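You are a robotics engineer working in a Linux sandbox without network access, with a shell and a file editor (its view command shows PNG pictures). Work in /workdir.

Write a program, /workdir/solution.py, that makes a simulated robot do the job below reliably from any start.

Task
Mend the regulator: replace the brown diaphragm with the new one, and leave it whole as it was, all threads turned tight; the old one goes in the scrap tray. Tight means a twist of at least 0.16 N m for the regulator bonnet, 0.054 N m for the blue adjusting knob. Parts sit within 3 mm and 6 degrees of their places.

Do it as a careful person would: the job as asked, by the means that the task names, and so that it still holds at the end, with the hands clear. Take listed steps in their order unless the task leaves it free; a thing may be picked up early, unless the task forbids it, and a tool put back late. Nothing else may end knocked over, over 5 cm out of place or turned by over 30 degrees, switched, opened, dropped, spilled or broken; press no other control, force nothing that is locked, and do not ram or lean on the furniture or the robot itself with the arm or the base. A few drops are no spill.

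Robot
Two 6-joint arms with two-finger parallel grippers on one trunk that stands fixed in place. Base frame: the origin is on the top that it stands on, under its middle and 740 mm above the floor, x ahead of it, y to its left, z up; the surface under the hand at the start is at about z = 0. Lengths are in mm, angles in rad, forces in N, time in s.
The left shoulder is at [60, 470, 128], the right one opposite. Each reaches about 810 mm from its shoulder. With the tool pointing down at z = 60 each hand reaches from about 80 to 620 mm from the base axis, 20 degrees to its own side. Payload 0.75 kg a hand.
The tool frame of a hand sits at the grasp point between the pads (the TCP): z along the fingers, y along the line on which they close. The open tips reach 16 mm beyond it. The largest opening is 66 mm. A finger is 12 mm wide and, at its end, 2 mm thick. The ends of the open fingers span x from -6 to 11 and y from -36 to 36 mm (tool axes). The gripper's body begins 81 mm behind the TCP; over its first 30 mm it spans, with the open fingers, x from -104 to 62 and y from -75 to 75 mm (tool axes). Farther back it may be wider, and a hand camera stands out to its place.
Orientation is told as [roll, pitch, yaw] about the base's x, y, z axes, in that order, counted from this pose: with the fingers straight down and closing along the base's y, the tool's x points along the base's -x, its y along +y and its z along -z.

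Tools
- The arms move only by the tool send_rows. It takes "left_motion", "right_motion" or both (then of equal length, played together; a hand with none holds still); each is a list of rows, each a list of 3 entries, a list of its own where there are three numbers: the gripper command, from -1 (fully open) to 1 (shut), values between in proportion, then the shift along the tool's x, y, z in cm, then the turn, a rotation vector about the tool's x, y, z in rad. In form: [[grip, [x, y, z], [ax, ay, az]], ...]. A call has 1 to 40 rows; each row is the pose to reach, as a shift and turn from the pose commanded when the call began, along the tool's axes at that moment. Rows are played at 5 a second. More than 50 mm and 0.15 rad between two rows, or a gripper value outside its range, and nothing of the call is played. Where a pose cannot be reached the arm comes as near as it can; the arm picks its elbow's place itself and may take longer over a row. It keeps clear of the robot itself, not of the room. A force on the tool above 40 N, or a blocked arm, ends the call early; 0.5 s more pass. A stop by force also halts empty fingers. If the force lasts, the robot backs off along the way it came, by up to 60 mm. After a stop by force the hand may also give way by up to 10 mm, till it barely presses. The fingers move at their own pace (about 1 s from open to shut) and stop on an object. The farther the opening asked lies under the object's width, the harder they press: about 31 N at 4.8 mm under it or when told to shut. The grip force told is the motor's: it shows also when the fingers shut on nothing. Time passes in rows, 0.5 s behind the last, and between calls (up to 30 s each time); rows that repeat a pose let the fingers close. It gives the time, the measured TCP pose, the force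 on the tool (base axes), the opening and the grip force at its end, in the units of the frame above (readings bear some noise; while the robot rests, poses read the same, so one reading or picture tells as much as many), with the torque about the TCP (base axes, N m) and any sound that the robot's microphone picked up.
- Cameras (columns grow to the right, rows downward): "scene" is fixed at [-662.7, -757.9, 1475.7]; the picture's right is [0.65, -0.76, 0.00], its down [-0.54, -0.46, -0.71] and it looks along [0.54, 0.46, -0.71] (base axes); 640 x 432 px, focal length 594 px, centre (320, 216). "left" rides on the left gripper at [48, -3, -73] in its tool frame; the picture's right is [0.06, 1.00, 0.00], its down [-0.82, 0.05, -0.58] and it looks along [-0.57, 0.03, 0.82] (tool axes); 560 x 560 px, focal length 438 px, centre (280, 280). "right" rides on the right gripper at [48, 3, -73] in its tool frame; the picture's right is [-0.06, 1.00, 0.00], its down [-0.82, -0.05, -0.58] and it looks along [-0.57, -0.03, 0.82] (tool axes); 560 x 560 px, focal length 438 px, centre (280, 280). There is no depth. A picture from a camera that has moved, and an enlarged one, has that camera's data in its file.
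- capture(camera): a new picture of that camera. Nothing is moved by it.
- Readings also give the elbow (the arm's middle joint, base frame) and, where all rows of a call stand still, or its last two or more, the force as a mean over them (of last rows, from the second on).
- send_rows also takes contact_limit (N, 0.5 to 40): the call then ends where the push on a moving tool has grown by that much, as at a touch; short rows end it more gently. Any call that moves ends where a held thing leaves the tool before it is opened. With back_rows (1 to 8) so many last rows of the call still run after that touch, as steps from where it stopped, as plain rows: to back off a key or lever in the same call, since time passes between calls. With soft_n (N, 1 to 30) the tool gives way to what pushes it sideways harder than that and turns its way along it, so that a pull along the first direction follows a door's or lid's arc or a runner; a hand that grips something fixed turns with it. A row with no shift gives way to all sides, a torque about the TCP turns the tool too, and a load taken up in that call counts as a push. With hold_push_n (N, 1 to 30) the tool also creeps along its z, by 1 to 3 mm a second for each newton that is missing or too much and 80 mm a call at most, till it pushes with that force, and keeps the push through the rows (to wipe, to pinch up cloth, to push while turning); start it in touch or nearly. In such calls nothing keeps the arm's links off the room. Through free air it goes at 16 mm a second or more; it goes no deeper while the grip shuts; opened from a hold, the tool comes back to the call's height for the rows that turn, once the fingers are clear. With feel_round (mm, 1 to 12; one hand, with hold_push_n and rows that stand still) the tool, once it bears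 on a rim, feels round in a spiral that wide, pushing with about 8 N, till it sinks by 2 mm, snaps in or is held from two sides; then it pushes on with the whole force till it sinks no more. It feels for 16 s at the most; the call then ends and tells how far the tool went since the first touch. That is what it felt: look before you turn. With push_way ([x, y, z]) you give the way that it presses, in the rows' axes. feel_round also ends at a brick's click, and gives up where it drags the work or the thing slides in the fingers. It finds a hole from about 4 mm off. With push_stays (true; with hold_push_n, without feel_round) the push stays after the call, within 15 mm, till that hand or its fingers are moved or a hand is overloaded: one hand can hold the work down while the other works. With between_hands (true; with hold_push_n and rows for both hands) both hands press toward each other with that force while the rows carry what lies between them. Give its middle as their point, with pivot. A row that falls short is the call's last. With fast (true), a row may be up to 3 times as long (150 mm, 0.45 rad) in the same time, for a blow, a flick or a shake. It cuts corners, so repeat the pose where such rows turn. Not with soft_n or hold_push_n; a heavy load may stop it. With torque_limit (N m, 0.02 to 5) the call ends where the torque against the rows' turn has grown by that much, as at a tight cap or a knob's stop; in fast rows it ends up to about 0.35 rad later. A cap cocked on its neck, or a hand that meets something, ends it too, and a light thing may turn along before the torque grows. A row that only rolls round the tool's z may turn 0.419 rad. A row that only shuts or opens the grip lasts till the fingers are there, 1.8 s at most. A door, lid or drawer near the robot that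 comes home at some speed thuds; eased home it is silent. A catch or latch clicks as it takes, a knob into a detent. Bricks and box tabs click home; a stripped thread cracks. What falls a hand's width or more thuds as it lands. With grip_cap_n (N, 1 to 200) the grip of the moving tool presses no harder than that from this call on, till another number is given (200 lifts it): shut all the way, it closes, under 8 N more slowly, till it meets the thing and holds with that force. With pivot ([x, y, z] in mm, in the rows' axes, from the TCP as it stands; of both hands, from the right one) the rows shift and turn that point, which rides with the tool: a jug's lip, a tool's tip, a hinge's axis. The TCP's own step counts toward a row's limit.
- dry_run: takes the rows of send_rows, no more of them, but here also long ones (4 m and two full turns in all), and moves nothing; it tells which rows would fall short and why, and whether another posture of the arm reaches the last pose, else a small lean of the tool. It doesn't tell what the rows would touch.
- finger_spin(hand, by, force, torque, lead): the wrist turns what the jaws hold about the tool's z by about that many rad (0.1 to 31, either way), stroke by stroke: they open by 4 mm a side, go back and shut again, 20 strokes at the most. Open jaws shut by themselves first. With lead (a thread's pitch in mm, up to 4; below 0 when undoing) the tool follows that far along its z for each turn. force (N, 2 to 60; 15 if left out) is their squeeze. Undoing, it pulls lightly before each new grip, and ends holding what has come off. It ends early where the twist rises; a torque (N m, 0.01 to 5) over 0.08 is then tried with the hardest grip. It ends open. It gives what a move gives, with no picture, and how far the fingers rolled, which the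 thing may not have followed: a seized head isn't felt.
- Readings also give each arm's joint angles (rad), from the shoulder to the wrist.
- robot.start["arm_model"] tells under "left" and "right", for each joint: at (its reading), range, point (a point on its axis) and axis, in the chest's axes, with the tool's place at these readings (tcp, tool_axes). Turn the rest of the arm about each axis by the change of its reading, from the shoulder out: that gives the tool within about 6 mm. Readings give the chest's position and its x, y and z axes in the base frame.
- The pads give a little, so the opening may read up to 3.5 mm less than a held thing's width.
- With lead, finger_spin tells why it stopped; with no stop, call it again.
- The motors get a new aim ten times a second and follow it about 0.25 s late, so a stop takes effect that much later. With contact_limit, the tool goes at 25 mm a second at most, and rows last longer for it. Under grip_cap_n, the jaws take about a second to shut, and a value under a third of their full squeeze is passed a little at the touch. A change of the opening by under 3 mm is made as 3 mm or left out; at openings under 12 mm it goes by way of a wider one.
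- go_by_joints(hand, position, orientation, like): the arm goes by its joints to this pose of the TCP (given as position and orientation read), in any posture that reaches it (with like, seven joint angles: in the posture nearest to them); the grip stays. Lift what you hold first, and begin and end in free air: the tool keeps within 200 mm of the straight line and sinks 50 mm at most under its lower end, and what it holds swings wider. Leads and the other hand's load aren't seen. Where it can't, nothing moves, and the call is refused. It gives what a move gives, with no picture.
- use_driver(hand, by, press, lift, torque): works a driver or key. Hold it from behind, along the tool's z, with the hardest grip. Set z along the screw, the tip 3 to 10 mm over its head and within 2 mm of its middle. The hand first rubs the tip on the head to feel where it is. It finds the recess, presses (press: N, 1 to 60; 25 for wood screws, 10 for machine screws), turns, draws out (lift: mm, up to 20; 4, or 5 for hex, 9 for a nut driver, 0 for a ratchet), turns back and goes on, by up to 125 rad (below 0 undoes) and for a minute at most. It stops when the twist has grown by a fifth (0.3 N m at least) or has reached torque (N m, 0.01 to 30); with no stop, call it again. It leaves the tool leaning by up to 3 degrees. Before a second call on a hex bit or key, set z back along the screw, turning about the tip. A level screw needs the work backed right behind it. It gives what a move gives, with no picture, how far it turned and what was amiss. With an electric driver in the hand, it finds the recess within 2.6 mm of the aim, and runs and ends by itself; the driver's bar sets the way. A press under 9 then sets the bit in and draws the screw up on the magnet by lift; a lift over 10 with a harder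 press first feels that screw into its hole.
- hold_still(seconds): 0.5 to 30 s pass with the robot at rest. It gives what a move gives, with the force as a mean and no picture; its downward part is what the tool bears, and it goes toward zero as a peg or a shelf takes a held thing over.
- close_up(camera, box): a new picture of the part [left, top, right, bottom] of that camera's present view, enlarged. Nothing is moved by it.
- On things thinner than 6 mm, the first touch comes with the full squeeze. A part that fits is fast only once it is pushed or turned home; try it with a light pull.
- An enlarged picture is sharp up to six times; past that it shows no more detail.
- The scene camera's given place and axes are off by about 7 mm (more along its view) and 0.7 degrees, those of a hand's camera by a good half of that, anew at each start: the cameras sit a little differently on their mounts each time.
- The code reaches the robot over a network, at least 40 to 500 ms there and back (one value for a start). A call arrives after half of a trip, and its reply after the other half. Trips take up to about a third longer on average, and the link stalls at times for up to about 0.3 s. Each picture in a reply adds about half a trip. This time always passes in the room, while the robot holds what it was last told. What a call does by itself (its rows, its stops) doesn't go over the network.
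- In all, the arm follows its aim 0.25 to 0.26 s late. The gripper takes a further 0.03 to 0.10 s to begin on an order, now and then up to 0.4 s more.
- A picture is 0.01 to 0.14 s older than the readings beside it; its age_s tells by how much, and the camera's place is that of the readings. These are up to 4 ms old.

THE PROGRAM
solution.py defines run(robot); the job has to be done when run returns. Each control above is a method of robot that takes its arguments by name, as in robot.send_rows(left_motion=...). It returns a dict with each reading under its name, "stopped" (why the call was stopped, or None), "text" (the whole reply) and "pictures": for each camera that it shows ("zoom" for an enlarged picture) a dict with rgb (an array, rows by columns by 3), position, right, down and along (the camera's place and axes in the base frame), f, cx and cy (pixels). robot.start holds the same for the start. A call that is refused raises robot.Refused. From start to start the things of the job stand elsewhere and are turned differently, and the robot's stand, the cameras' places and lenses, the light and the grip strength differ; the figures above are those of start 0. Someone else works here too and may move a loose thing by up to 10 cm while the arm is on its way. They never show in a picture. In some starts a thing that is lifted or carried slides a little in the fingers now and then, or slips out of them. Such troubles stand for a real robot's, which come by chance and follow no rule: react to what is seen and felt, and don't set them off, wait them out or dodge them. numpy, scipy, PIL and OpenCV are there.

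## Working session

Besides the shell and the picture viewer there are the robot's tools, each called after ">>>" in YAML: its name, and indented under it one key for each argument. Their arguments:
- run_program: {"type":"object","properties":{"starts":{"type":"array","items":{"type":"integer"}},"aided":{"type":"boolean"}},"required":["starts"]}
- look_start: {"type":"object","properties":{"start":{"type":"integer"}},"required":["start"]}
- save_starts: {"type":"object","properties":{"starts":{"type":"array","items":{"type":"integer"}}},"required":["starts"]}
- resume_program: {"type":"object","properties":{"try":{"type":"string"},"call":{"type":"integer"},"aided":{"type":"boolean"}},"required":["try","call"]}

Start 0 reads:
t: 0.0
left_position: [399.1, 441.5, 272.3]
left_orientation: [0.004, 0.014, 0.0]
left_wrist_force: [0.2, 0.2, 0.0]
left_ft_torque: [-0.04, -0.06, -0.01]
left_finger_gap: 66.1
left_gripper_force: 0.0
left_joint angles: [0.084, -0.044, 0.0, 1.475, -0.002, 1.724, 0.084]
left_elbow: [106.0, 466.1, 430.1]
right_position: [300.6, -469.6, 325.5]
right_orientation: [-0.002, 0.012, -0.002]
right_wrist_force: [-0.1, -0.9, -0.7]
right_ft_torque: [-0.01, -0.02, 0.03]
right_finger_gap: 66.1
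right_gripper_force: 0.1
right_joint angles: [0.002, -0.333, 0.0, 1.587, -0.002, 1.902, 0.002]
right_elbow: [17.9, -470.2, 431.0]
chest position: [-0.0, -0.0, 128.2]
chest axes: [[1.0, 0.0, 0.0], [0.0, 1.0, 0.0], [0.0, 0.0, 1.0]]
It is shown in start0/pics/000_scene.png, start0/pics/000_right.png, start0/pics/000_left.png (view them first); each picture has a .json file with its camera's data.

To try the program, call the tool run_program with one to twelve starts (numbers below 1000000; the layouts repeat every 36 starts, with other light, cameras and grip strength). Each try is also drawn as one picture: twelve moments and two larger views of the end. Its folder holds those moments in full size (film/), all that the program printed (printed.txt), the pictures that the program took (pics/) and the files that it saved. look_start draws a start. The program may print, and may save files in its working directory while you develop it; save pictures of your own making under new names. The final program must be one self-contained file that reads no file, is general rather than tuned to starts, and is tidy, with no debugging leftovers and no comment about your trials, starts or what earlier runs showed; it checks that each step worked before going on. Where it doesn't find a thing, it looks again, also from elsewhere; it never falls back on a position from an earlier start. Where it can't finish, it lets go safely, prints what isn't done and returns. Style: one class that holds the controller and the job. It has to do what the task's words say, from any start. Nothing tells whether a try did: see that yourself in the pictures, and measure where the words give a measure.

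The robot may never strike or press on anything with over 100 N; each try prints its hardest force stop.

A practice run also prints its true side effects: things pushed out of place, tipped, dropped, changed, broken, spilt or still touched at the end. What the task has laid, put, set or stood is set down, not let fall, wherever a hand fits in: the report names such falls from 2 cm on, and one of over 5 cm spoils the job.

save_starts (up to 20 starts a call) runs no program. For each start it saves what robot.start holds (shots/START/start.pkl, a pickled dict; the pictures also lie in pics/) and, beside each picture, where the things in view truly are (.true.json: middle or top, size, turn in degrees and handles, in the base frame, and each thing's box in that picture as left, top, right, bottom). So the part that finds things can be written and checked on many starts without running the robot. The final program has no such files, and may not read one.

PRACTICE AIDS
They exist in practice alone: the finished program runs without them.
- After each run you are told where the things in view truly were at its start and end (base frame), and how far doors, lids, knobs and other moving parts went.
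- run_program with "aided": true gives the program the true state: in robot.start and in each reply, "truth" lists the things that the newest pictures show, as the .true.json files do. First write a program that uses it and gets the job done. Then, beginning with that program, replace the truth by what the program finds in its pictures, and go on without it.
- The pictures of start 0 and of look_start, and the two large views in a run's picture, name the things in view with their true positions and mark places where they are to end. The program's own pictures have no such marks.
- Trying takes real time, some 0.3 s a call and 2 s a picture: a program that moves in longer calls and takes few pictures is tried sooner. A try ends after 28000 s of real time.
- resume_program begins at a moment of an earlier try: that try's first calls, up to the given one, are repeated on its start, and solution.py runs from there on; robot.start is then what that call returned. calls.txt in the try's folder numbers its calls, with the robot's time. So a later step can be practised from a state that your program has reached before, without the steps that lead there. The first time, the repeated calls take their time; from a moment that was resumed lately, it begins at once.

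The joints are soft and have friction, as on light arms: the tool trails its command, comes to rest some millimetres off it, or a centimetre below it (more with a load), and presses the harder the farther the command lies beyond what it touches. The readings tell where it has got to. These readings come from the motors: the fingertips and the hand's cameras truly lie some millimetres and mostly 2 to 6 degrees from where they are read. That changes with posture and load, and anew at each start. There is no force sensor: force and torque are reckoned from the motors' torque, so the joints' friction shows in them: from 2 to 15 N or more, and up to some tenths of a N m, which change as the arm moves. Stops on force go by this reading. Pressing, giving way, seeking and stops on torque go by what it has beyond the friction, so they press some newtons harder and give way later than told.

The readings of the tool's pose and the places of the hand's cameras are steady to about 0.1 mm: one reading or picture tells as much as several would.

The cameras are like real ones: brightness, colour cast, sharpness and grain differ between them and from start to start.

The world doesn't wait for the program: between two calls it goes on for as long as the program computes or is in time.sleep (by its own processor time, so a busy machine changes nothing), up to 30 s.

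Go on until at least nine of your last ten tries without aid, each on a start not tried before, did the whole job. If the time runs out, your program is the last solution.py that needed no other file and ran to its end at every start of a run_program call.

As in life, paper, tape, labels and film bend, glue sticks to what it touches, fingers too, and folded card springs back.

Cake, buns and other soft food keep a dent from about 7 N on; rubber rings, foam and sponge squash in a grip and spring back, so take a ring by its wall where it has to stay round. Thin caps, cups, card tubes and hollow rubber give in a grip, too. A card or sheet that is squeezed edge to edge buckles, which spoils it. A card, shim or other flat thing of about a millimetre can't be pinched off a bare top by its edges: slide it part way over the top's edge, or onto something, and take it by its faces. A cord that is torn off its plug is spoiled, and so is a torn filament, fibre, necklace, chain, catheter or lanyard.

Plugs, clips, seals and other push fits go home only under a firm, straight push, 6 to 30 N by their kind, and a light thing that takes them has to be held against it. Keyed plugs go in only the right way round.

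```bash
cd /workdir; ls -laR . | head -50; for f in start0/pics/*.json; do echo $f; cat $f; echo; done; nproc; free -g; python3 -V; pip list 2>/dev/null
```

```text
.:
total 16
drwxr-xr-x  4 agent agent 4096 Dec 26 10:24 .
drwxr-xr-x 22 root  root  4096 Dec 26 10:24 ..
drwxr-xr-x  2 agent agent 4096 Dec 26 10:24 pics
drwxr-xr-x  3 agent agent 4096 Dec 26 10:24 start0

./pics:
total 8
drwxr-xr-x 2 agent agent 4096 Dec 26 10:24 .
drwxr-xr-x 4 agent agent 4096 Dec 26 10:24 ..

./start0:
total 12
drwxr-xr-x 3 agent agent 4096 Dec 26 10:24 .
drwxr-xr-x 4 agent agent 4096 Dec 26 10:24 ..
drwxr-xr-x 2 agent agent 4096 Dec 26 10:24 pics

./start0/pics:
total 1248
drwxr-xr-x 2 agent agent   4096 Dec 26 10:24 .
drwxr-xr-x 3 agent agent   4096 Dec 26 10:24 ..
-rw-r--r-- 1 agent agent    194 Jan  1  1970 000_left.json
-rw-r--r-- 1 agent agent 381128 Jan  1  1970 000_left.png
-rw-r--r-- 1 agent agent    197 Jan  1  1970 000_right.json
-rw-r--r-- 1 agent agent 423578 Jan  1  1970 000_right.png
-rw-r--r-- 1 agent agent    196 Jan  1  1970 000_scene.json
-rw-r--r-- 1 agent agent 443768 Jan  1  1970 000_scene.png
start0/pics/000_left.json
{"position": [352.4, 439.3, 346.4], "right": [-0.0596, 0.9982, 0.0036], "down": [0.8243, 0.0471, 0.5642], "along": [0.563, 0.0366, -0.8256], "f": 437.8, "cx": 280.0, "cy": 280.0, "age_s": 0.031}
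start0/pics/000_right.json
{"position": [253.4, -466.4, 398.3], "right": [0.0607, 0.9982, -0.0016], "down": [0.8235, -0.0492, 0.5652], "along": [0.5641, -0.0357, -0.825], "f": 437.8, "cx": 280.0, "cy": 280.0, "age_s": 0.035}
start0/pics/000_scene.json
{"position": [-662.7, -757.9, 1475.7], "right": [0.6465, -0.7629, 0.0], "down": [-0.54, -0.4576, -0.7064], "along": [0.5389, 0.4567, -0.7078], "f": 593.5, "cx": 320.0, "cy": 216.0, "age_s": 0.072}
2
               total        used        free      shared  buff/cache   available
Mem:               3           0           3           0           0           3
Swap:              0           0           0
Python 3.13.15
```

View /workdir/start0/pics/000_scene.png

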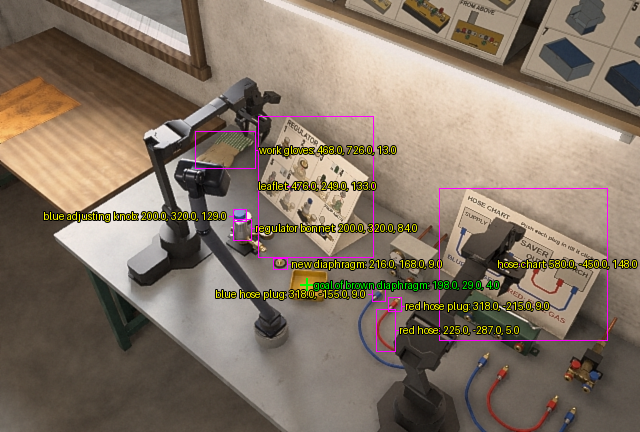

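View /workdir/start0/pics/000_right.png

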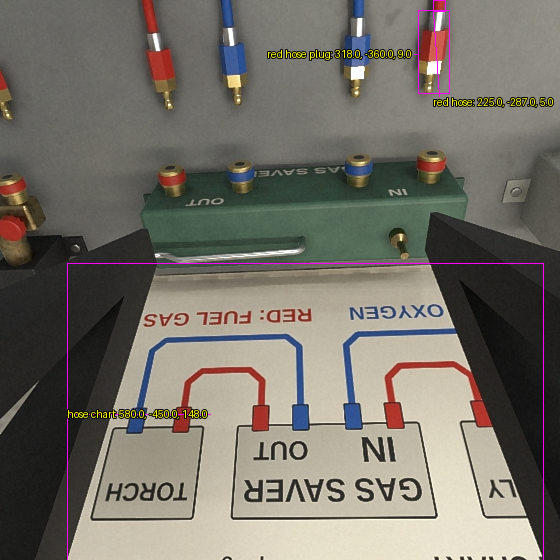

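View /workdir/start0/pics/000_left.png

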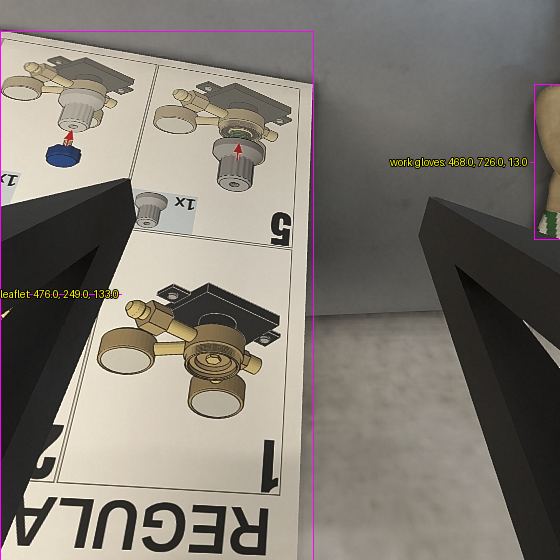

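>>> save_starts:
  starts: [0,1,2,3,4,5,6,7,8,9,10,11,12,13,14,15,16,17,18,19]

```text
shots/0: start.pkl, pics/000_scene.true.json, pics/000_right.true.json, pics/000_left.true.json
shots/1: start.pkl, pics/000_scene.true.json, pics/000_right.true.json, pics/000_left.true.json
shots/2: start.pkl, pics/000_scene.true.json, pics/000_right.true.json, pics/000_left.true.json
shots/3: start.pkl, pics/000_scene.true.json, pics/000_right.true.json, pics/000_left.true.json
shots/4: start.pkl, pics/000_scene.true.json, pics/000_right.true.json, pics/000_left.true.json
shots/5: start.pkl, pics/000_scene.true.json, pics/000_right.true.json, pics/000_left.true.json
shots/6: start.pkl, pics/000_scene.true.json, pics/000_right.true.json, pics/000_left.true.json
shots/7: start.pkl, pics/000_scene.true.json, pics/000_right.true.json, pics/000_left.true.json
shots/8: start.pkl, pics/000_scene.true.json, pics/000_right.true.json, pics/000_left.true.json
shots/9: start.pkl, pics/000_scene.true.json, pics/000_right.true.json, pics/000_left.true.json
shots/10: start.pkl, pics/000_scene.true.json, pics/000_right.true.json, pics/000_left.true.json
shots/11: start.pkl, pics/000_scene.true.json, pics/000_right.true.json, pics/000_left.true.json
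shots/12: start.pkl, pics/000_scene.true.json, pics/000_right.true.json, pics/000_left.true.json
shots/13: start.pkl, pics/000_scene.true.json, pics/000_right.true.json, pics/000_left.true.json
shots/14: start.pkl, pics/000_scene.true.json, pics/000_right.true.json, pics/000_left.true.json
shots/15: start.pkl, pics/000_scene.true.json, pics/000_right.true.json, pics/000_left.true.json
shots/16: start.pkl, pics/000_scene.true.json, pics/000_right.true.json, pics/000_left.true.json
shots/17: start.pkl, pics/000_scene.true.json, pics/000_right.true.json, pics/000_left.true.json
shots/18: start.pkl, pics/000_scene.true.json, pics/000_right.true.json, pics/000_left.true.json
shots/19: start.pkl, pics/000_scene.true.json, pics/000_right.true.json, pics/000_left.true.json
```

>>> look_start:
  start: 1

```text
t: 0.0
left_position: [337.7, 246.6, 272.2]
left_orientation: [0.01, 0.011, -0.002]
left_wrist_force: [0.3, -1.3, -0.1]
left_ft_torque: [-0.03, -0.02, 0.03]
left_finger_gap: 65.9
left_gripper_force: 0.2
left_joint angles: [0.677, 0.01, 0.0, 1.41, 0.0, 1.735, 0.675]
left_elbow: [109.0, 431.0, 427.1]
right_position: [275.4, -84.6, 270.8]
right_orientation: [-0.014, 0.007, 0.005]
right_wrist_force: [0.3, 0.1, 0.2]
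right_ft_torque: [0.01, 0.02, -0.01]
right_finger_gap: 65.9
right_gripper_force: 0.1
right_joint angles: [1.061, 0.335, 0.0, 0.969, 0.0, 1.852, 1.056]
right_elbow: [136.0, -334.9, 392.0]
chest position: [0.0, 0.1, 128.0]
chest axes: [[1.0, 0.0004, 0.0], [-0.0004, 1.0, 0.0], [0.0, 0.0, 1.0]]
pictures: runs/002_start1/pics/000_scene.png, runs/002_start1/pics/000_right.png, runs/002_start1/pics/000_left.png
```

```bash
cd /workdir; cat shots/0/pics/000_scene.true.json; echo; cat shots/1/pics/000_scene.true.json; echo; cat shots/1/pics/000_left.true.json; ls shots/0/pics; python3 -c "
import pickle
s=pickle.load(open('shots/0/start.pkl','rb'))
for k,v in s.items():
    if k=='pictures':
        for c,p in v.items(): print(c,{a:(b if a!='rgb' else b.shape) for a,b in p.items()})
    else: print(k,repr(v))
"; python3 -c "import cv2,scipy,numpy,PIL;print(cv2.__version__,scipy.__version__,numpy.__version__,PIL.__version__)"; python3 -c "import matplotlib"
```

```text
{"time_s": 0.0, "things": [{"name": "new diaphragm", "centre": [216.0, 168.0, 9.0], "size": [44.0, 44.0, 18.0], "yaw": -62.0, "tilt": 0, "foot_top_z": [0.0, 18.0], "box": [273, 258, 287, 269]}, {"name": "regulator bonnet", "centre": [200.0, 320.0, 84.0], "size": [59.0, 59.0, 64.0], "yaw": -90.0, "tilt": 0, "foot_top_z": [52.0, 116.0], "box": [233, 219, 251, 240]}, {"name": "blue adjusting knob", "centre": [200.0, 320.0, 129.0], "size": [42.0, 42.0, 40.0], "yaw": -90.0, "tilt": 0, "foot_top_z": [109.0, 149.0], "box": [233, 209, 246, 221]}, {"name": "scrap tray", "top": [198.0, 29.0, 4.0], "size": [104.0, 94.0], "yaw": -55.0}, {"name": "leaflet", "centre": [476.0, 249.0, 133.0], "size": [420.0, 193.0, 265.0], "yaw": -101.0, "tilt": 0, "foot_top_z": [0.0, 265.0], "box": [258, 116, 373, 257]}, {"name": "red hose plug",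 "centre": [318.0, -360.0, 9.0], "size": [20.0, 17.0, 56.0], "yaw": -90.0, "tilt": 90, "foot_top_z": [0.0, 17.0]}, {"name": "hose chart", "centre": [580.0, -450.0, 148.0], "size": [420.0, 103.0, 296.0], "yaw": -90.0, "tilt": 0, "foot_top_z": [0.0, 296.0], "box": [439, 188, 607, 340]}, {"name": "red hose", "centre": [225.0, -287.0, 5.0], "corners": [[200.0, -239.0, 4.0], [207.0, -342.0, 4.0], [288.0, -360.0, 9.0], [288.0, -215.0, 9.0]], "top_z": 9.0, "box": [376, 309, 395, 351]}, {"name": "work gloves", "centre": [468.0, 726.0, 13.0], "size": [270.0, 161.0, 26.0], "yaw": -170.0, "tilt": 0, "foot_top_z": [0.0, 26.0], "box": [195, 131, 255, 168]}, {"name": "red hose plug", "centre": [318.0, -215.0, 9.0], "size": [20.0, 17.0, 56.0], "yaw": -90.0, "tilt": 90, "foot_top_z": [0.0, 17.0], "box": [388, 297, 401, 311]}, {"name": "blue hose plug", "centre": [318.0, -155.0, 9.0], "size": [20.0, 17.0, 56.0], "yaw": -90.0, "tilt": 90, "foot_top_z": [0.0, 17.0], "box": [372, 287, 385, 301]}]}
{"time_s": 0.0, "things": [{"name": "new diaphragm", "centre": [147.0, 52.0, 9.0], "size": [44.0, 44.0, 18.0], "yaw": -131.0, "tilt": 0, "foot_top_z": [0.0, 18.0], "box": [304, 329, 333, 352]}, {"name": "regulator bonnet", "centre": [250.0, 70.0, 84.0], "size": [59.0, 59.0, 64.0], "yaw": -90.0, "tilt": 0, "foot_top_z": [52.0, 116.0], "box": [334, 241, 372, 289]}, {"name": "blue adjusting knob", "centre": [250.0, 70.0, 129.0], "size": [42.0, 42.0, 40.0], "yaw": -90.0, "tilt": 0, "foot_top_z": [109.0, 149.0], "box": [340, 220, 368, 246]}, {"name": "scrap tray", "top": [314.0, -83.0, 4.0], "size": [104.0, 94.0], "yaw": -82.0}, {"name": "scrap tray", "centre": [314.0, -83.0, 15.0], "size": [110.0, 100.0, 30.0], "yaw": -82.0, "tilt": 0, "foot_top_z": [0.0, 30.0], "box": [410, 282, 500, 355]}, {"name":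 "leaflet", "centre": [513.0, 117.0, 133.0], "size": [420.0, 193.0, 265.0], "yaw": -95.0, "tilt": 0, "foot_top_z": [0.0, 265.0], "box": [308, 60, 559, 297]}, {"name": "work gloves", "centre": [518.0, 476.0, 13.0], "size": [270.0, 161.0, 26.0], "yaw": -170.0, "tilt": 0, "foot_top_z": [0.0, 26.0], "box": [239, 132, 331, 191]}]}
{"time_s": 0.0, "things": [{"name": "new diaphragm", "centre": [147.0, 52.0, 9.0], "size": [44.0, 44.0, 18.0], "yaw": -131.0, "tilt": 0, "foot_top_z": [0.0, 18.0]}, {"name": "regulator bonnet", "centre": [250.0, 70.0, 84.0], "size": [59.0, 59.0, 64.0], "yaw": -90.0, "tilt": 0, "foot_top_z": [52.0, 116.0]}, {"name": "blue adjusting knob", "centre": [250.0, 70.0, 129.0], "size": [42.0, 42.0, 40.0], "yaw": -90.0, "tilt": 0, "foot_top_z": [109.0, 149.0]}, {"name": "scrap tray", "top": [314.0, -83.0, 4.0], "size": [104.0, 94.0], "yaw": -82.0}, {"name": "scrap tray", "centre": [314.0, -83.0, 15.0], "size": [110.0, 100.0, 30.0], "yaw": -82.0, "tilt": 0, "foot_top_z": [0.0, 30.0]}, {"name": "leaflet", "centre": [513.0, 117.0, 133.0], "size": [420.0, 193.0, 265.0], "yaw": -95.0, "tilt": 0, "foot_top_z": [0.0, 265.0], "box": [0, 158, 406, 560]}, {"name": "work gloves", "centre": [518.0, 476.0, 13.0], "size": [270.0, 161.0, 26.0], "yaw": -170.0, "tilt": 0, "foot_top_z": [0.0, 26.0], "box": [427, 145, 560, 387]}]}000_left.json
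000_left.png
000_left.true.json
000_right.json
000_right.png
000_right.true.json
000_scene.json
000_scene.png
000_scene.true.json
stopped None
text 't: 0.0\nleft_position: [399.1, 441.5, 272.3]\nleft_orientation: [0.004, 0.014, 0.0]\nleft_wrist_force: [0.2, 0.2, 0.0]\nleft_ft_torque: [-0.04, -0.06, -0.01]\nleft_finger_gap: 66.1\nleft_gripper_force: 0.0\nleft_joint angles: [0.084, -0.044, 0.0, 1.475, -0.002, 1.724, 0.084]\nleft_elbow: [106.0, 466.1, 430.1]\nright_position: [300.6, -469.6, 325.5]\nright_orientation: [-0.002, 0.012, -0.002]\nright_wrist_force: [-0.1, -0.9, -0.7]\nright_ft_torque: [-0.01, -0.02, 0.03]\nright_finger_gap: 66.1\nright_gripper_force: 0.1\nright_joint angles: [0.002, -0.333, 0.0, 1.587, -0.002, 1.902, 0.002]\nright_elbow: [17.9, -470.2, 431.0]\nchest position: [-0.0, -0.0, 128.2]\nchest axes: [[1.0, 0.0, 0.0], [0.0, 1.0, 0.0], [0.0, 0.0, 1.0]]'
t 0.0
left_position [399.1, 441.5, 272.3]
left_orientation [0.004, 0.014, 0.0]
left_wrist_force [0.2, 0.2, 0.0]
left_ft_torque [-0.04, -0.06, -0.01]
left_finger_gap 66.1
left_gripper_force 0.0
left_joint angles [0.084, -0.044, 0.0, 1.475, -0.002, 1.724, 0.084]
left_elbow [106.0, 466.1, 430.1]
right_position [300.6, -469.6, 325.5]
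right_orientation [-0.002, 0.012, -0.002]
right_wrist_force [-0.1, -0.9, -0.7]
right_ft_torque [-0.01, -0.02, 0.03]
right_finger_gap 66.1
right_gripper_force 0.1
right_joint angles [0.002, -0.333, 0.0, 1.587, -0.002, 1.902, 0.002]
right_elbow [17.9, -470.2, 431.0]
chest position [-0.0, -0.0, 128.2]
chest axes [[1.0, 0.0, 0.0], [0.0, 1.0, 0.0], [0.0, 0.0, 1.0]]
scene {'position': array([-662.7, -757.9, 1475.7]), 'right': array([ 0.6465, -0.7629,  0.    ]), 'down': array([-0.54  , -0.4576, -0.7064]), 'along': array([ 0.5389,  0.4567, -0.7078]), 'f': 593.5, 'cx': 320.0, 'cy': 216.0, 'age_s': 0.072, 'rgb': (432, 640, 3)}
right {'position': array([ 253.4, -466.4,  398.3]), 'right': array([ 0.0607,  0.9982, -0.0016]), 'down': array([ 0.8235, -0.0492,  0.5652]), 'along': array([ 0.5641, -0.0357, -0.825 ]), 'f': 437.8, 'cx': 280.0, 'cy': 280.0, 'age_s': 0.035, 'rgb': (560, 560, 3)}
left {'position': array([352.4, 439.3, 346.4]), 'right': array([-0.0596,  0.9982,  0.0036]), 'down': array([0.8243, 0.0471, 0.5642]), 'along': array([ 0.563 ,  0.0366, -0.8256]), 'f': 437.8, 'cx': 280.0, 'cy': 280.0, 'age_s': 0.031, 'rgb': (560, 560, 3)}
arm_model {'left': {'at': [0.08465, -0.04433, 0.0, 1.47515, -0.00157, 1.72491, 0.08325], 'range': [[-3.05433, 3.05433], [-1.81514, 1.22173], [0.0, 0.0], [0.03491, 3.10669], [-3.05433, 3.05433], [-1.8326, 2.19911], [-3.05433, 3.05433]], 'point': [[60.0, 470.0, -48.0], [60.0, 470.0, 0.0], [60.0, 470.0, 0.0], [106.0, 466.1, 302.4], [303.4, 449.4, 330.3], [402.0, 441.0, 344.2], [400.6, 441.3, 239.5]], 'axis': [[0.0, 0.0, -1.0], [0.0845, 0.9964, 0.0], [0.0, 0.0, 0.0], [0.0845, 0.9964, 0.0], [-0.9867, 0.0837, -0.1395], [0.0843, 0.9964, 0.0016], [0.0139, -0.0028, 0.9999]], 'slides': [False, False, False, False, False, False, False], 'tcp': [399.3, 441.6, 144.5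], 'tool_axes': [[-0.9999, 0.0003, 0.0131], [0.0004, 1.0, 0.0028], [-0.0131, 0.0028, -0.9999]]}, 'right': {'at': [0.00227, -0.33371, 0.0, 1.58581, -0.00122, 1.90171, 0.00192], 'range': [[-3.05433, 3.05433], [-1.81514, 1.22173], [0.0, 0.0], [0.03491, 3.10669], [-3.05433, 3.05433], [-1.8326, 2.19911], [-3.05433, 3.05433]], 'point': [[60.0, -470.0, -48.0], [60.0, -470.0, 0.0], [60.0, -470.0, 0.0], [18.0, -470.1, 303.0], [208.0, -469.7, 365.7], [302.9, -469.5, 397.0], [301.6, -469.6, 292.3]], 'axis': [[0.0, 0.0, 1.0], [-0.0022, 1.0, 0.0], [0.0, 0.0, 0.0], [-0.0022, 1.0, 0.0], [0.9496, 0.0021, 0.3133], [-0.0019, 1.0, -0.0011], [-0.0123, -0.0011, -0.9999]], 'slides': [False, False, False, False, False, False, False], 'tcp': [300.5, -469.7, 197.3], 'tool_axes': [[-0.9999, 0.0009, 0.0115], [0.0009, 1.0, -0.0011], [-0.0115, -0.0011, -0.9999]]}}
4.12.0 1.16.1 2.3.5 12.3.0Traceback (most recent call last):
  File "<string>", line 1, in <module>
    import matplotlib
ModuleNotFoundError: No module named 'matplotlib'
```

View /workdir/runs/002_start1/pics/000_scene.png

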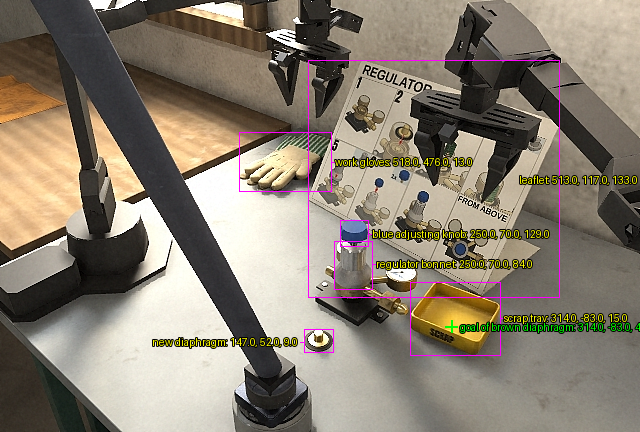

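View /workdir/runs/002_start1/pics/000_left.png

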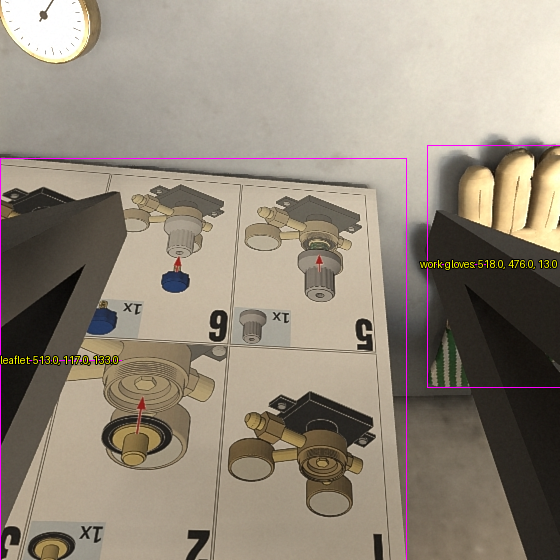

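>>> save_starts:
  starts: [20,21,22,23,24,25,26,27,28,29,30,31,32,33,34,35]

```text
shots/20: start.pkl, pics/000_scene.true.json, pics/000_right.true.json, pics/000_left.true.json
shots/21: start.pkl, pics/000_scene.true.json, pics/000_right.true.json, pics/000_left.true.json
shots/22: start.pkl, pics/000_scene.true.json, pics/000_right.true.json, pics/000_left.true.json
shots/23: start.pkl, pics/000_scene.true.json, pics/000_right.true.json, pics/000_left.true.json
shots/24: start.pkl, pics/000_scene.true.json, pics/000_right.true.json, pics/000_left.true.json
shots/25: start.pkl, pics/000_scene.true.json, pics/000_right.true.json, pics/000_left.true.json
shots/26: start.pkl, pics/000_scene.true.json, pics/000_right.true.json, pics/000_left.true.json
shots/27: start.pkl, pics/000_scene.true.json, pics/000_right.true.json, pics/000_left.true.json
shots/28: start.pkl, pics/000_scene.true.json, pics/000_right.true.json, pics/000_left.true.json
shots/29: start.pkl, pics/000_scene.true.json, pics/000_right.true.json, pics/000_left.true.json
shots/30: start.pkl, pics/000_scene.true.json, pics/000_right.true.json, pics/000_left.true.json
shots/31: start.pkl, pics/000_scene.true.json, pics/000_right.true.json, pics/000_left.true.json
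shots/32: start.pkl, pics/000_scene.true.json, pics/000_right.true.json, pics/000_left.true.json
shots/33: start.pkl, pics/000_scene.true.json, pics/000_right.true.json, pics/000_left.true.json
shots/34: start.pkl, pics/000_scene.true.json, pics/000_right.true.json, pics/000_left.true.json
shots/35: start.pkl, pics/000_scene.true.json, pics/000_right.true.json, pics/000_left.true.json
```

```bash
cd /workdir; cat > /workdir/lay.py <<'E'
import json,pickle,glob,numpy as np,cv2,sys
for s in range(36):
    try: st=pickle.load(open(f'shots/{s}/start.pkl','rb'))
    except: continue
    T={}
    for c in ['scene','left','right']:
        for t in json.load(open(f'shots/{s}/pics/000_{c}.true.json'))['things']:
            T.setdefault(t['name'],t)
    g=lambda n:(T[n].get('centre') or T[n].get('top'))[:3]+[T[n].get('yaw')] if n in T else None
    p=st['pictures']['scene']
    print(s,'bon',g('regulator bonnet'),'new',g('new diaphragm'),'tray',g('scrap tray'),'leaf',g('leaflet'),'L',st['left_position'],'R',st['right_position'],'cam',p['position'],p['f'],p['rgb'].shape, st['arm_model']['left']['point'][0])
    print('     ',[n for n in T if n not in('regulator bonnet','new diaphragm','scrap tray','leaflet','blue adjusting knob')], T['regulator bonnet']['size'],T['blue adjusting knob']['size'],T['new diaphragm']['size'])
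E
sleep 20; python3 lay.py
```

```text
0 bon [200.0, 320.0, 84.0, -90.0] new [216.0, 168.0, 9.0, -62.0] tray [198.0, 29.0, 4.0, -55.0] leaf [476.0, 249.0, 133.0, -101.0] L [399.1, 441.5, 272.3] R [300.6, -469.6, 325.5] cam [-662.7 -757.9 1475.7] 593.5 (432, 640, 3) [60.0, 470.0, -48.0]
      ['red hose plug', 'hose chart', 'red hose', 'work gloves', 'blue hose plug'] [59.0, 59.0, 64.0] [42.0, 42.0, 40.0] [44.0, 44.0, 18.0]
1 bon [250.0, 70.0, 84.0, -90.0] new [147.0, 52.0, 9.0, -131.0] tray [314.0, -83.0, 4.0, -82.0] leaf [513.0, 117.0, 133.0, -95.0] L [337.7, 246.6, 272.2] R [275.4, -84.6, 270.8] cam [-337.  -382.5  646.5] 593.5 (432, 640, 3) [60.0, 470.0, -48.0]
      ['work gloves'] [59.0, 59.0, 64.0] [42.0, 42.0, 40.0] [44.0, 44.0, 18.0]
2 bon [150.0, 320.0, 84.0, -90.0] new [36.0, 145.0, 9.0, -128.0] tray [272.0, 44.0, 4.0, -80.0] leaf [384.0, 376.0, 133.0, -77.0] L [364.4, 377.5, 272.6] R [300.7, -470.0, 325.2] cam [-275.1 -828.4 1173.7] 593.5 (432, 640, 3) [60.0, 470.0, -48.0]
      ['hose chart', 'red hose plug', 'red hose', 'work gloves', 'blue hose plug'] [59.0, 59.0, 64.0] [42.0, 42.0, 40.0] [44.0, 44.0, 18.0]
3 bon [250.0, 270.0, 84.0, -90.0] new [278.0, 164.0, 9.0, 160.0] tray [223.0, -16.0, 4.0, 138.0] leaf [491.0, 175.0, 133.0, -74.0] L [285.5, 305.5, 359.9] R [300.9, -469.8, 325.2] cam [ -47.3 -730.7 1193.8] 593.5 (432, 640, 3) [60.0, 470.0, -48.0]
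      ['red hose plug', 'red hose', 'hose chart', 'blue hose plug'] [59.0, 59.0, 64.0] [42.0, 42.0, 40.0] [44.0, 44.0, 18.0]
4 bon [300.0, 120.0, 84.0, -90.0] new [342.0, -29.0, 9.0, 39.0] tray [218.0, -81.0, 4.0, -68.0] leaf [629.0, 160.0, 133.0, -90.0] L [392.0, 336.3, 271.7] R [281.6, -64.9, 294.0] cam [-92.4 435.  861.3] 593.5 (432, 640, 3) [60.0, 470.0, -48.0]
      ['work gloves', 'blue hose plug'] [59.0, 59.0, 64.0] [42.0, 42.0, 40.0] [44.0, 44.0, 18.0]
5 bon [250.0, 270.0, 84.0, -90.0] new [134.0, 163.0, 9.0, 92.0] tray [264.0, 97.0, 4.0, -148.0] leaf [530.0, 190.0, 133.0, -81.0] L [266.9, 322.7, 353.1] R [300.8, -469.7, 324.8] cam [   4.6 -604.9  908.4] 524.0 (432, 640, 3) [60.0, 470.0, -48.0]
      ['red hose plug', 'red hose', 'hose chart', 'blue hose plug'] [59.0, 59.0, 64.0] [42.0, 42.0, 40.0] [44.0, 44.0, 18.0]
6 bon [250.0, 270.0, 84.0, -90.0] new [266.0, 45.0, 9.0, -83.0] tray [51.0, 131.0, 4.0, -118.0] leaf [462.0, 173.0, 133.0, -86.0] L [350.0, 409.2, 313.2] R [300.7, -470.0, 325.1] cam [-513.1  487.1  753.9] 592.1 (432, 640, 3) [60.0, 470.0, -48.0]
      ['red hose plug', 'red hose', 'hose chart', 'blue hose plug', 'work gloves'] [59.0, 59.0, 64.0] [42.0, 42.0, 40.0] [44.0, 44.0, 18.0]
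7 bon [250.0, 220.0, 84.0, -90.0] new [183.0, 131.0, 9.0, 118.0] tray [171.0, -69.0, 4.0, -93.0] leaf [454.0, 286.0, 133.0, -87.0] L [351.9, 441.0, 308.8] R [300.2, -469.8, 325.0] cam [-277.6 -492.3  908.2] 593.5 (432, 640, 3) [60.0, 470.0, -48.0]
      ['red hose plug', 'red hose', 'blue hose plug', 'work gloves', 'hose chart'] [59.0, 59.0, 64.0] [42.0, 42.0, 40.0] [44.0, 44.0, 18.0]
8 bon [300.0, 270.0, 84.0, -90.0] new [332.0, 93.0, 9.0, -124.0] tray [214.0, 51.0, 4.0, -91.0] leaf [545.0, 211.0, 133.0, -101.0] L [315.8, 339.0, 302.0] R [300.5, -470.0, 325.2] cam [-222.  -465.6  929.9] 593.5 (432, 640, 3) [60.0, 470.0, -48.0]
      ['red hose plug', 'red hose', 'blue hose plug', 'hose chart'] [59.0, 59.0, 64.0] [42.0, 42.0, 40.0] [44.0, 44.0, 18.0]
9 bon [200.0, 120.0, 84.0, -90.0] new [152.0, -41.0, 9.0, 156.0] tray [141.0, -166.0, 4.0, -29.0] leaf [413.0, 178.0, 133.0, -86.0] L [338.9, 245.0, 272.0] R [286.2, -37.5, 270.6] cam [ -94.6 -446.3  799. ] 548.7 (432, 640, 3) [60.0, 470.0, -48.0]
      ['work gloves', 'blue hose plug'] [59.0, 59.0, 64.0] [42.0, 42.0, 40.0] [44.0, 44.0, 18.0]
10 bon [250.0, 170.0, 84.0, -90.0] new [148.0, 179.0, 9.0, 34.0] tray [298.0, -147.0, 4.0, -107.0] leaf [439.0, 195.0, 133.0, -99.0] L [310.5, 346.1, 272.4] R [300.9, -470.0, 325.2] cam [-490.4 -510.5  731.3] 593.5 (432, 640, 3) [60.0, 470.0, -48.0]
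      ['red hose', 'red hose plug', 'blue hose plug', 'work gloves', 'hose chart'] [59.0, 59.0, 64.0] [42.0, 42.0, 40.0] [44.0, 44.0, 18.0]
11 bon [200.0, 320.0, 84.0, -90.0] new [83.0, 223.0, 9.0, -119.0] tray [208.0, 124.0, 4.0, 6.0] leaf [439.0, 266.0, 133.0, -84.0] L [273.2, 317.2, 351.8] R [300.9, -470.2, 325.0] cam [-300.5 -498.8  926.7] 593.5 (432, 640, 3) [60.0, 470.0, -48.0]
      ['red hose plug', 'hose chart', 'red hose', 'blue hose plug'] [59.0, 59.0, 64.0] [42.0, 42.0, 40.0] [44.0, 44.0, 18.0]
12 bon [200.0, 320.0, 84.0, -90.0] new [273.0, 139.0, 9.0, 23.0] tray [89.0, 130.0, 15.0, -39.0] leaf [506.0, 381.0, 133.0, -97.0] L [293.6, 339.0, 328.0] R [300.4, -470.0, 324.9] cam [-189.8 1400.5 1310.3] 593.5 (432, 640, 3) [60.0, 470.0, -48.0]
      ['red hose plug', 'hose chart', 'red hose'] [59.0, 59.0, 64.0] [42.0, 42.0, 40.0] [44.0, 44.0, 18.0]
13 bon [300.0, 120.0, 84.0, -90.0] new [195.0, 81.0, 9.0, 139.0] tray [222.0, -150.0, 4.0, -78.0] leaf [574.0, 34.0, 133.0, -100.0] L [285.2, 210.1, 294.9] R [281.6, -61.6, 270.5] cam [-122.1 -180.9 1289.5] 593.5 (432, 640, 3) [60.0, 470.0, -48.0]
      ['blue hose plug'] [59.0, 59.0, 64.0] [42.0, 42.0, 40.0] [44.0, 44.0, 18.0]
14 bon [200.0, 120.0, 84.0, -90.0] new [300.0, 148.0, 9.0, 173.0] tray [152.0, -120.0, 4.0, -24.0] leaf [460.0, 62.0, 133.0, -93.0] L [387.8, 409.2, 272.1] R [300.9, -469.7, 324.9] cam [-251.9 -746.2  677. ] 593.5 (432, 640, 3) [60.0, 470.0, -48.0]
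      ['work gloves', 'red hose plug', 'red hose', 'blue hose plug', 'hose chart'] [59.0, 59.0, 64.0] [42.0, 42.0, 40.0] [44.0, 44.0, 18.0]
15 bon [250.0, 70.0, 84.0, -90.0] new [167.0, 30.0, 9.0, -90.0] tray [187.0, -104.0, 4.0, -73.0] leaf [497.0, 76.0, 133.0, -105.0] L [294.4, 195.2, 272.3] R [284.5, -48.1, 270.4] cam [-217.6 -466.9  673.6] 593.5 (432, 640, 3) [60.0, 470.0, -48.0]
      ['work gloves'] [59.0, 59.0, 64.0] [42.0, 42.0, 40.0] [44.0, 44.0, 18.0]
16 bon [300.0, 120.0, 84.0, -90.0] new [117.0, -2.0, 9.0, -12.0] tray [363.0, -61.0, 4.0, -122.0] leaf [611.0, 139.0, 133.0, -86.0] L [330.6, 255.8, 272.0] R [285.9, -38.2, 270.6] cam [-85.6 521.9 847.8] 570.9 (432, 640, 3) [60.0, 470.0, -48.0]
      ['blue hose plug', 'work gloves'] [59.0, 59.0, 64.0] [42.0, 42.0, 40.0] [44.0, 44.0, 18.0]
17 bon [150.0, 320.0, 84.0, -90.0] new [15.0, 186.0, 9.0, 165.0] tray [166.0, 94.0, 4.0, -166.0] leaf [354.0, 363.0, 133.0, -88.0] L [278.7, 398.0, 347.1] R [300.5, -470.0, 325.2] cam [-259.3 -802.9  708.8] 543.0 (432, 640, 3) [60.0, 470.0, -48.0]
      ['hose chart', 'red hose plug', 'red hose', 'blue hose plug'] [59.0, 59.0, 64.0] [42.0, 42.0, 40.0] [44.0, 44.0, 18.0]
18 bon [150.0, 320.0, 84.0, -90.0] new [108.0, 51.0, 9.0, -29.0] tray [26.0, 231.0, 15.0, 68.0] leaf [419.0, 334.0, 133.0, -89.0] L [278.0, 312.8, 361.3] R [300.8, -470.7, 325.2] cam [-267.1 -509.1 1000.2] 593.5 (432, 640, 3) [60.0, 470.0, -48.0]
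      ['hose chart', 'red hose plug', 'blue hose plug'] [59.0, 59.0, 64.0] [42.0, 42.0, 40.0] [44.0, 44.0, 18.0]
19 bon [300.0, 270.0, 84.0, -90.0] new [298.0, 100.0, 9.0, 139.0] tray [292.0, -27.0, 4.0, -90.0] leaf [556.0, 197.0, 133.0, -109.0] L [380.2, 414.1, 272.4] R [300.8, -469.7, 325.3] cam [-414.2 -376.5  688.2] 593.5 (432, 640, 3) [60.0, 470.0, -48.0]
      ['red hose plug', 'red hose', 'work gloves', 'blue hose plug', 'hose chart'] [59.0, 59.0, 64.0] [42.0, 42.0, 40.0] [44.0, 44.0, 18.0]
20 bon [300.0, 120.0, 84.0, -90.0] new [155.0, -24.0, 9.0, -69.0] tray [272.0, -88.0, 4.0, -115.0] leaf [574.0, 19.0, 133.0, -93.0] L [296.5, 192.4, 272.5] R [283.0, -57.9, 270.8] cam [-195.4 -345.5  789.6] 593.5 (432, 640, 3) [60.0, 470.0, -48.0]
      [] [59.0, 59.0, 64.0] [42.0, 42.0, 40.0] [44.0, 44.0, 18.0]
21 bon [300.0, 220.0, 84.0, -90.0] new [278.0, 22.0, 9.0, 161.0] tray [386.0, -53.0, 4.0, -96.0] leaf None L [271.3, 388.4, 308.5] R [300.6, -469.9, 325.4] cam [-497.6 -768.   865.6] 593.5 (432, 640, 3) [60.0, 470.0, -48.0]
      ['red hose', 'red hose plug', 'blue hose plug', 'hose chart'] [59.0, 59.0, 64.0] [42.0, 42.0, 40.0] [44.0, 44.0, 18.0]
22 bon [250.0, 170.0, 84.0, -90.0] new [284.0, -6.0, 9.0, -46.0] tray [219.0, -134.0, 4.0, -110.0] leaf [570.0, 202.0, 133.0, -93.0] L [310.6, 280.9, 334.9] R [300.3, -470.5, 325.1] cam [-111.5 -653.7  850.6] 593.5 (432, 640, 3) [60.0, 470.0, -48.0]
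      ['red hose', 'red hose plug', 'blue hose plug', 'hose chart'] [59.0, 59.0, 64.0] [42.0, 42.0, 40.0] [44.0, 44.0, 18.0]
23 bon [250.0, 220.0, 84.0, -90.0] new [280.0, -84.0, 9.0, 82.0] tray [306.0, 62.0, 4.0, -148.0] leaf [567.0, 263.0, 133.0, -93.0] L [304.5, 398.8, 273.0] R [300.5, -470.3, 325.0] cam [-327.3 -622.3  705.4] 566.7 (432, 640, 3) [60.0, 470.0, -48.0]
      ['red hose plug', 'red hose', 'blue hose plug', 'hose chart', 'work gloves'] [59.0, 59.0, 64.0] [42.0, 42.0, 40.0] [44.0, 44.0, 18.0]
24 bon [250.0, 220.0, 84.0, -90.0] new [183.0, 98.0, 9.0, 57.0] tray [310.0, 70.0, 4.0, -106.0] leaf [513.0, 150.0, 133.0, -91.0] L [271.8, 318.7, 363.6] R [300.9, -470.2, 324.9] cam [-262.4 -627.2  766.4] 586.9 (432, 640, 3) [60.0, 470.0, -48.0]
      ['red hose plug', 'red hose', 'blue hose plug', 'hose chart'] [59.0, 59.0, 64.0] [42.0, 42.0, 40.0] [44.0, 44.0, 18.0]
25 bon [250.0, 320.0, 84.0, -90.0] new [274.0, 179.0, 9.0, -60.0] tray [268.0, 18.0, 4.0, -107.0] leaf [539.0, 296.0, 133.0, -84.0] L [255.7, 331.0, 366.7] R [300.8, -470.4, 325.4] cam [-409.8 -877.6  942.6] 593.5 (432, 640, 3) [60.0, 470.0, -48.0]
      ['red hose plug', 'red hose', 'hose chart'] [59.0, 59.0, 64.0] [42.0, 42.0, 40.0] [44.0, 44.0, 18.0]
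26 bon [300.0, 120.0, 84.0, -90.0] new [174.0, 83.0, 9.0, 166.0] tray [216.0, -50.0, 4.0, -66.0] leaf [574.0, 159.0, 133.0, -83.0] L [310.6, 279.7, 272.7] R [284.1, -50.7, 270.3] cam [-216.7 -568.8 1032.4] 593.5 (432, 640, 3) [60.0, 470.0, -48.0]
      ['blue hose plug', 'work gloves'] [59.0, 59.0, 64.0] [42.0, 42.0, 40.0] [44.0, 44.0, 18.0]
27 bon [250.0, 70.0, 84.0, -90.0] new [302.0, -123.0, 9.0, -154.0] tray [131.0, 87.0, 4.0, 153.0] leaf [558.0, 45.0, 133.0, -84.0] L [330.4, 256.4, 273.0] R [277.1, -79.8, 271.1] cam [-223.4 -405.8  730.6] 593.5 (432, 640, 3) [60.0, 470.0, -48.0]
      ['work gloves'] [59.0, 59.0, 64.0] [42.0, 42.0, 40.0] [44.0, 44.0, 18.0]
28 bon [250.0, 70.0, 84.0, -90.0] new [210.0, -66.0, 9.0, -143.0] tray [347.0, -117.0, 4.0, -104.0] leaf [556.0, 61.0, 133.0, -91.0] L [310.1, 169.1, 271.6] R [280.4, -66.8, 270.7] cam [-229.8  446.9  691.8] 593.5 (432, 640, 3) [60.0, 470.0, -48.0]
      ['blue hose plug'] [59.0, 59.0, 64.0] [42.0, 42.0, 40.0] [44.0, 44.0, 18.0]
29 bon [300.0, 320.0, 84.0, -90.0] new [378.0, 172.0, 9.0, -12.0] tray [337.0, -6.0, 4.0, -121.0] leaf [603.0, 281.0, 133.0, -97.0] L [367.2, 387.0, 272.9] R [300.7, -470.2, 325.0] cam [-393.3 -689.7 1110.1] 593.5 (432, 640, 3) [60.0, 470.0, -48.0]
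      ['red hose plug', 'red hose', 'hose chart'] [59.0, 59.0, 64.0] [42.0, 42.0, 40.0] [44.0, 44.0, 18.0]
30 bon [200.0, 120.0, 84.0, -90.0] new [140.0, 35.0, 9.0, -149.0] tray [247.0, -130.0, 4.0, -57.0] leaf [512.0, 71.0, 133.0, -91.0] L [327.2, 260.6, 272.2] R [300.6, -469.2, 325.2] cam [-275.4 -642.8  753.8] 578.7 (432, 640, 3) [60.0, 470.0, -48.0]
      ['red hose plug', 'red hose', 'blue hose plug', 'hose chart', 'work gloves'] [59.0, 59.0, 64.0] [42.0, 42.0, 40.0] [44.0, 44.0, 18.0]
31 bon [300.0, 270.0, 84.0, -90.0] new [246.0, 133.0, 9.0, 6.0] tray [298.0, -36.0, 4.0, -79.0] leaf [603.0, 307.0, 133.0, -82.0] L [289.9, 397.7, 346.8] R [300.6, -469.2, 325.2] cam [-164.8 -874.4 1100.9] 593.5 (432, 640, 3) [60.0, 470.0, -48.0]
      ['red hose plug', 'red hose', 'hose chart'] [59.0, 59.0, 64.0] [42.0, 42.0, 40.0] [44.0, 44.0, 18.0]
32 bon [200.0, 320.0, 84.0, -90.0] new [118.0, 80.0, 9.0, 30.0] tray [267.0, 80.0, 4.0, -114.0] leaf [491.0, 256.0, 133.0, -101.0] L [306.5, 350.1, 273.2] R [300.5, -469.7, 325.4] cam [ -13.4 1030.6  996.4] 593.5 (432, 640, 3) [60.0, 470.0, -48.0]
      ['red hose plug', 'hose chart', 'red hose'] [59.0, 59.0, 64.0] [42.0, 42.0, 40.0] [44.0, 44.0, 18.0]
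33 bon [250.0, 320.0, 84.0, -90.0] new [212.0, 225.0, 9.0, 62.0] tray [196.0, 94.0, 4.0, -128.0] leaf [465.0, 360.0, 133.0, -73.0] L [276.5, 314.5, 364.7] R [300.7, -470.4, 324.8] cam [ -27.6 -790.8 1210.6] 593.5 (432, 640, 3) [60.0, 470.0, -48.0]
      ['red hose plug', 'red hose', 'hose chart'] [59.0, 59.0, 64.0] [42.0, 42.0, 40.0] [44.0, 44.0, 18.0]
34 bon [250.0, 270.0, 84.0, -90.0] new [113.0, 33.0, 9.0, -154.0] tray [263.0, 122.0, 4.0, 42.0] leaf [477.0, 192.0, 133.0, -92.0] L [290.0, 302.4, 354.8] R [300.9, -470.1, 325.1] cam [-220.5 -485.   961.1] 593.5 (432, 640, 3) [60.0, 470.0, -48.0]
      ['red hose plug', 'red hose', 'hose chart', 'blue hose plug'] [59.0, 59.0, 64.0] [42.0, 42.0, 40.0] [44.0, 44.0, 18.0]
35 bon [200.0, 220.0, 84.0, -90.0] new [163.0, 91.0, 9.0, 132.0] tray [226.0, -100.0, 4.0, -72.0] leaf [442.0, 168.0, 133.0, -94.0] L [332.5, 493.4, 272.6] R [300.6, -469.4, 325.1] cam [-364.1 -549.3  809.4] 544.3 (432, 640, 3) [60.0, 470.0, -48.0]
      ['red hose plug', 'work gloves', 'red hose', 'hose chart', 'blue hose plug'] [59.0, 59.0, 64.0] [42.0, 42.0, 40.0] [44.0, 44.0, 18.0]
```

```bash
cd /workdir; mkdir -p v; cat > mont.py <<'E'
import pickle,numpy as np,cv2,sys
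def mont(ims,cols):
    h=max(i.shape[0] for i in ims);w=max(i.shape[1] for i in ims)
    rows=(len(ims)+cols-1)//cols
    M=np.zeros((rows*h,cols*w,3),np.uint8)
    for k,i in enumerate(ims):
        M[k//cols*h:k//cols*h+i.shape[0],k%cols*w:k%cols*w+i.shape[1]]=i
    return M
if __name__=='__main__':
  for g in range(4):
    ims=[]
    for s in range(g*9,g*9+9):
        st=pickle.load(open(f'shots/{s}/start.pkl','rb'))
        im=st['pictures']['scene']['rgb'][:,:,::-1].copy()
        cv2.putText(im,str(s),(5,25),0,0.8,(0,255,0),2)
        ims.append(im)
    cv2.imwrite(f'v/scenes{g}.jpg',mont(ims,3),[1,92])
E
python3 mont.py
```

```text
(no output)
```

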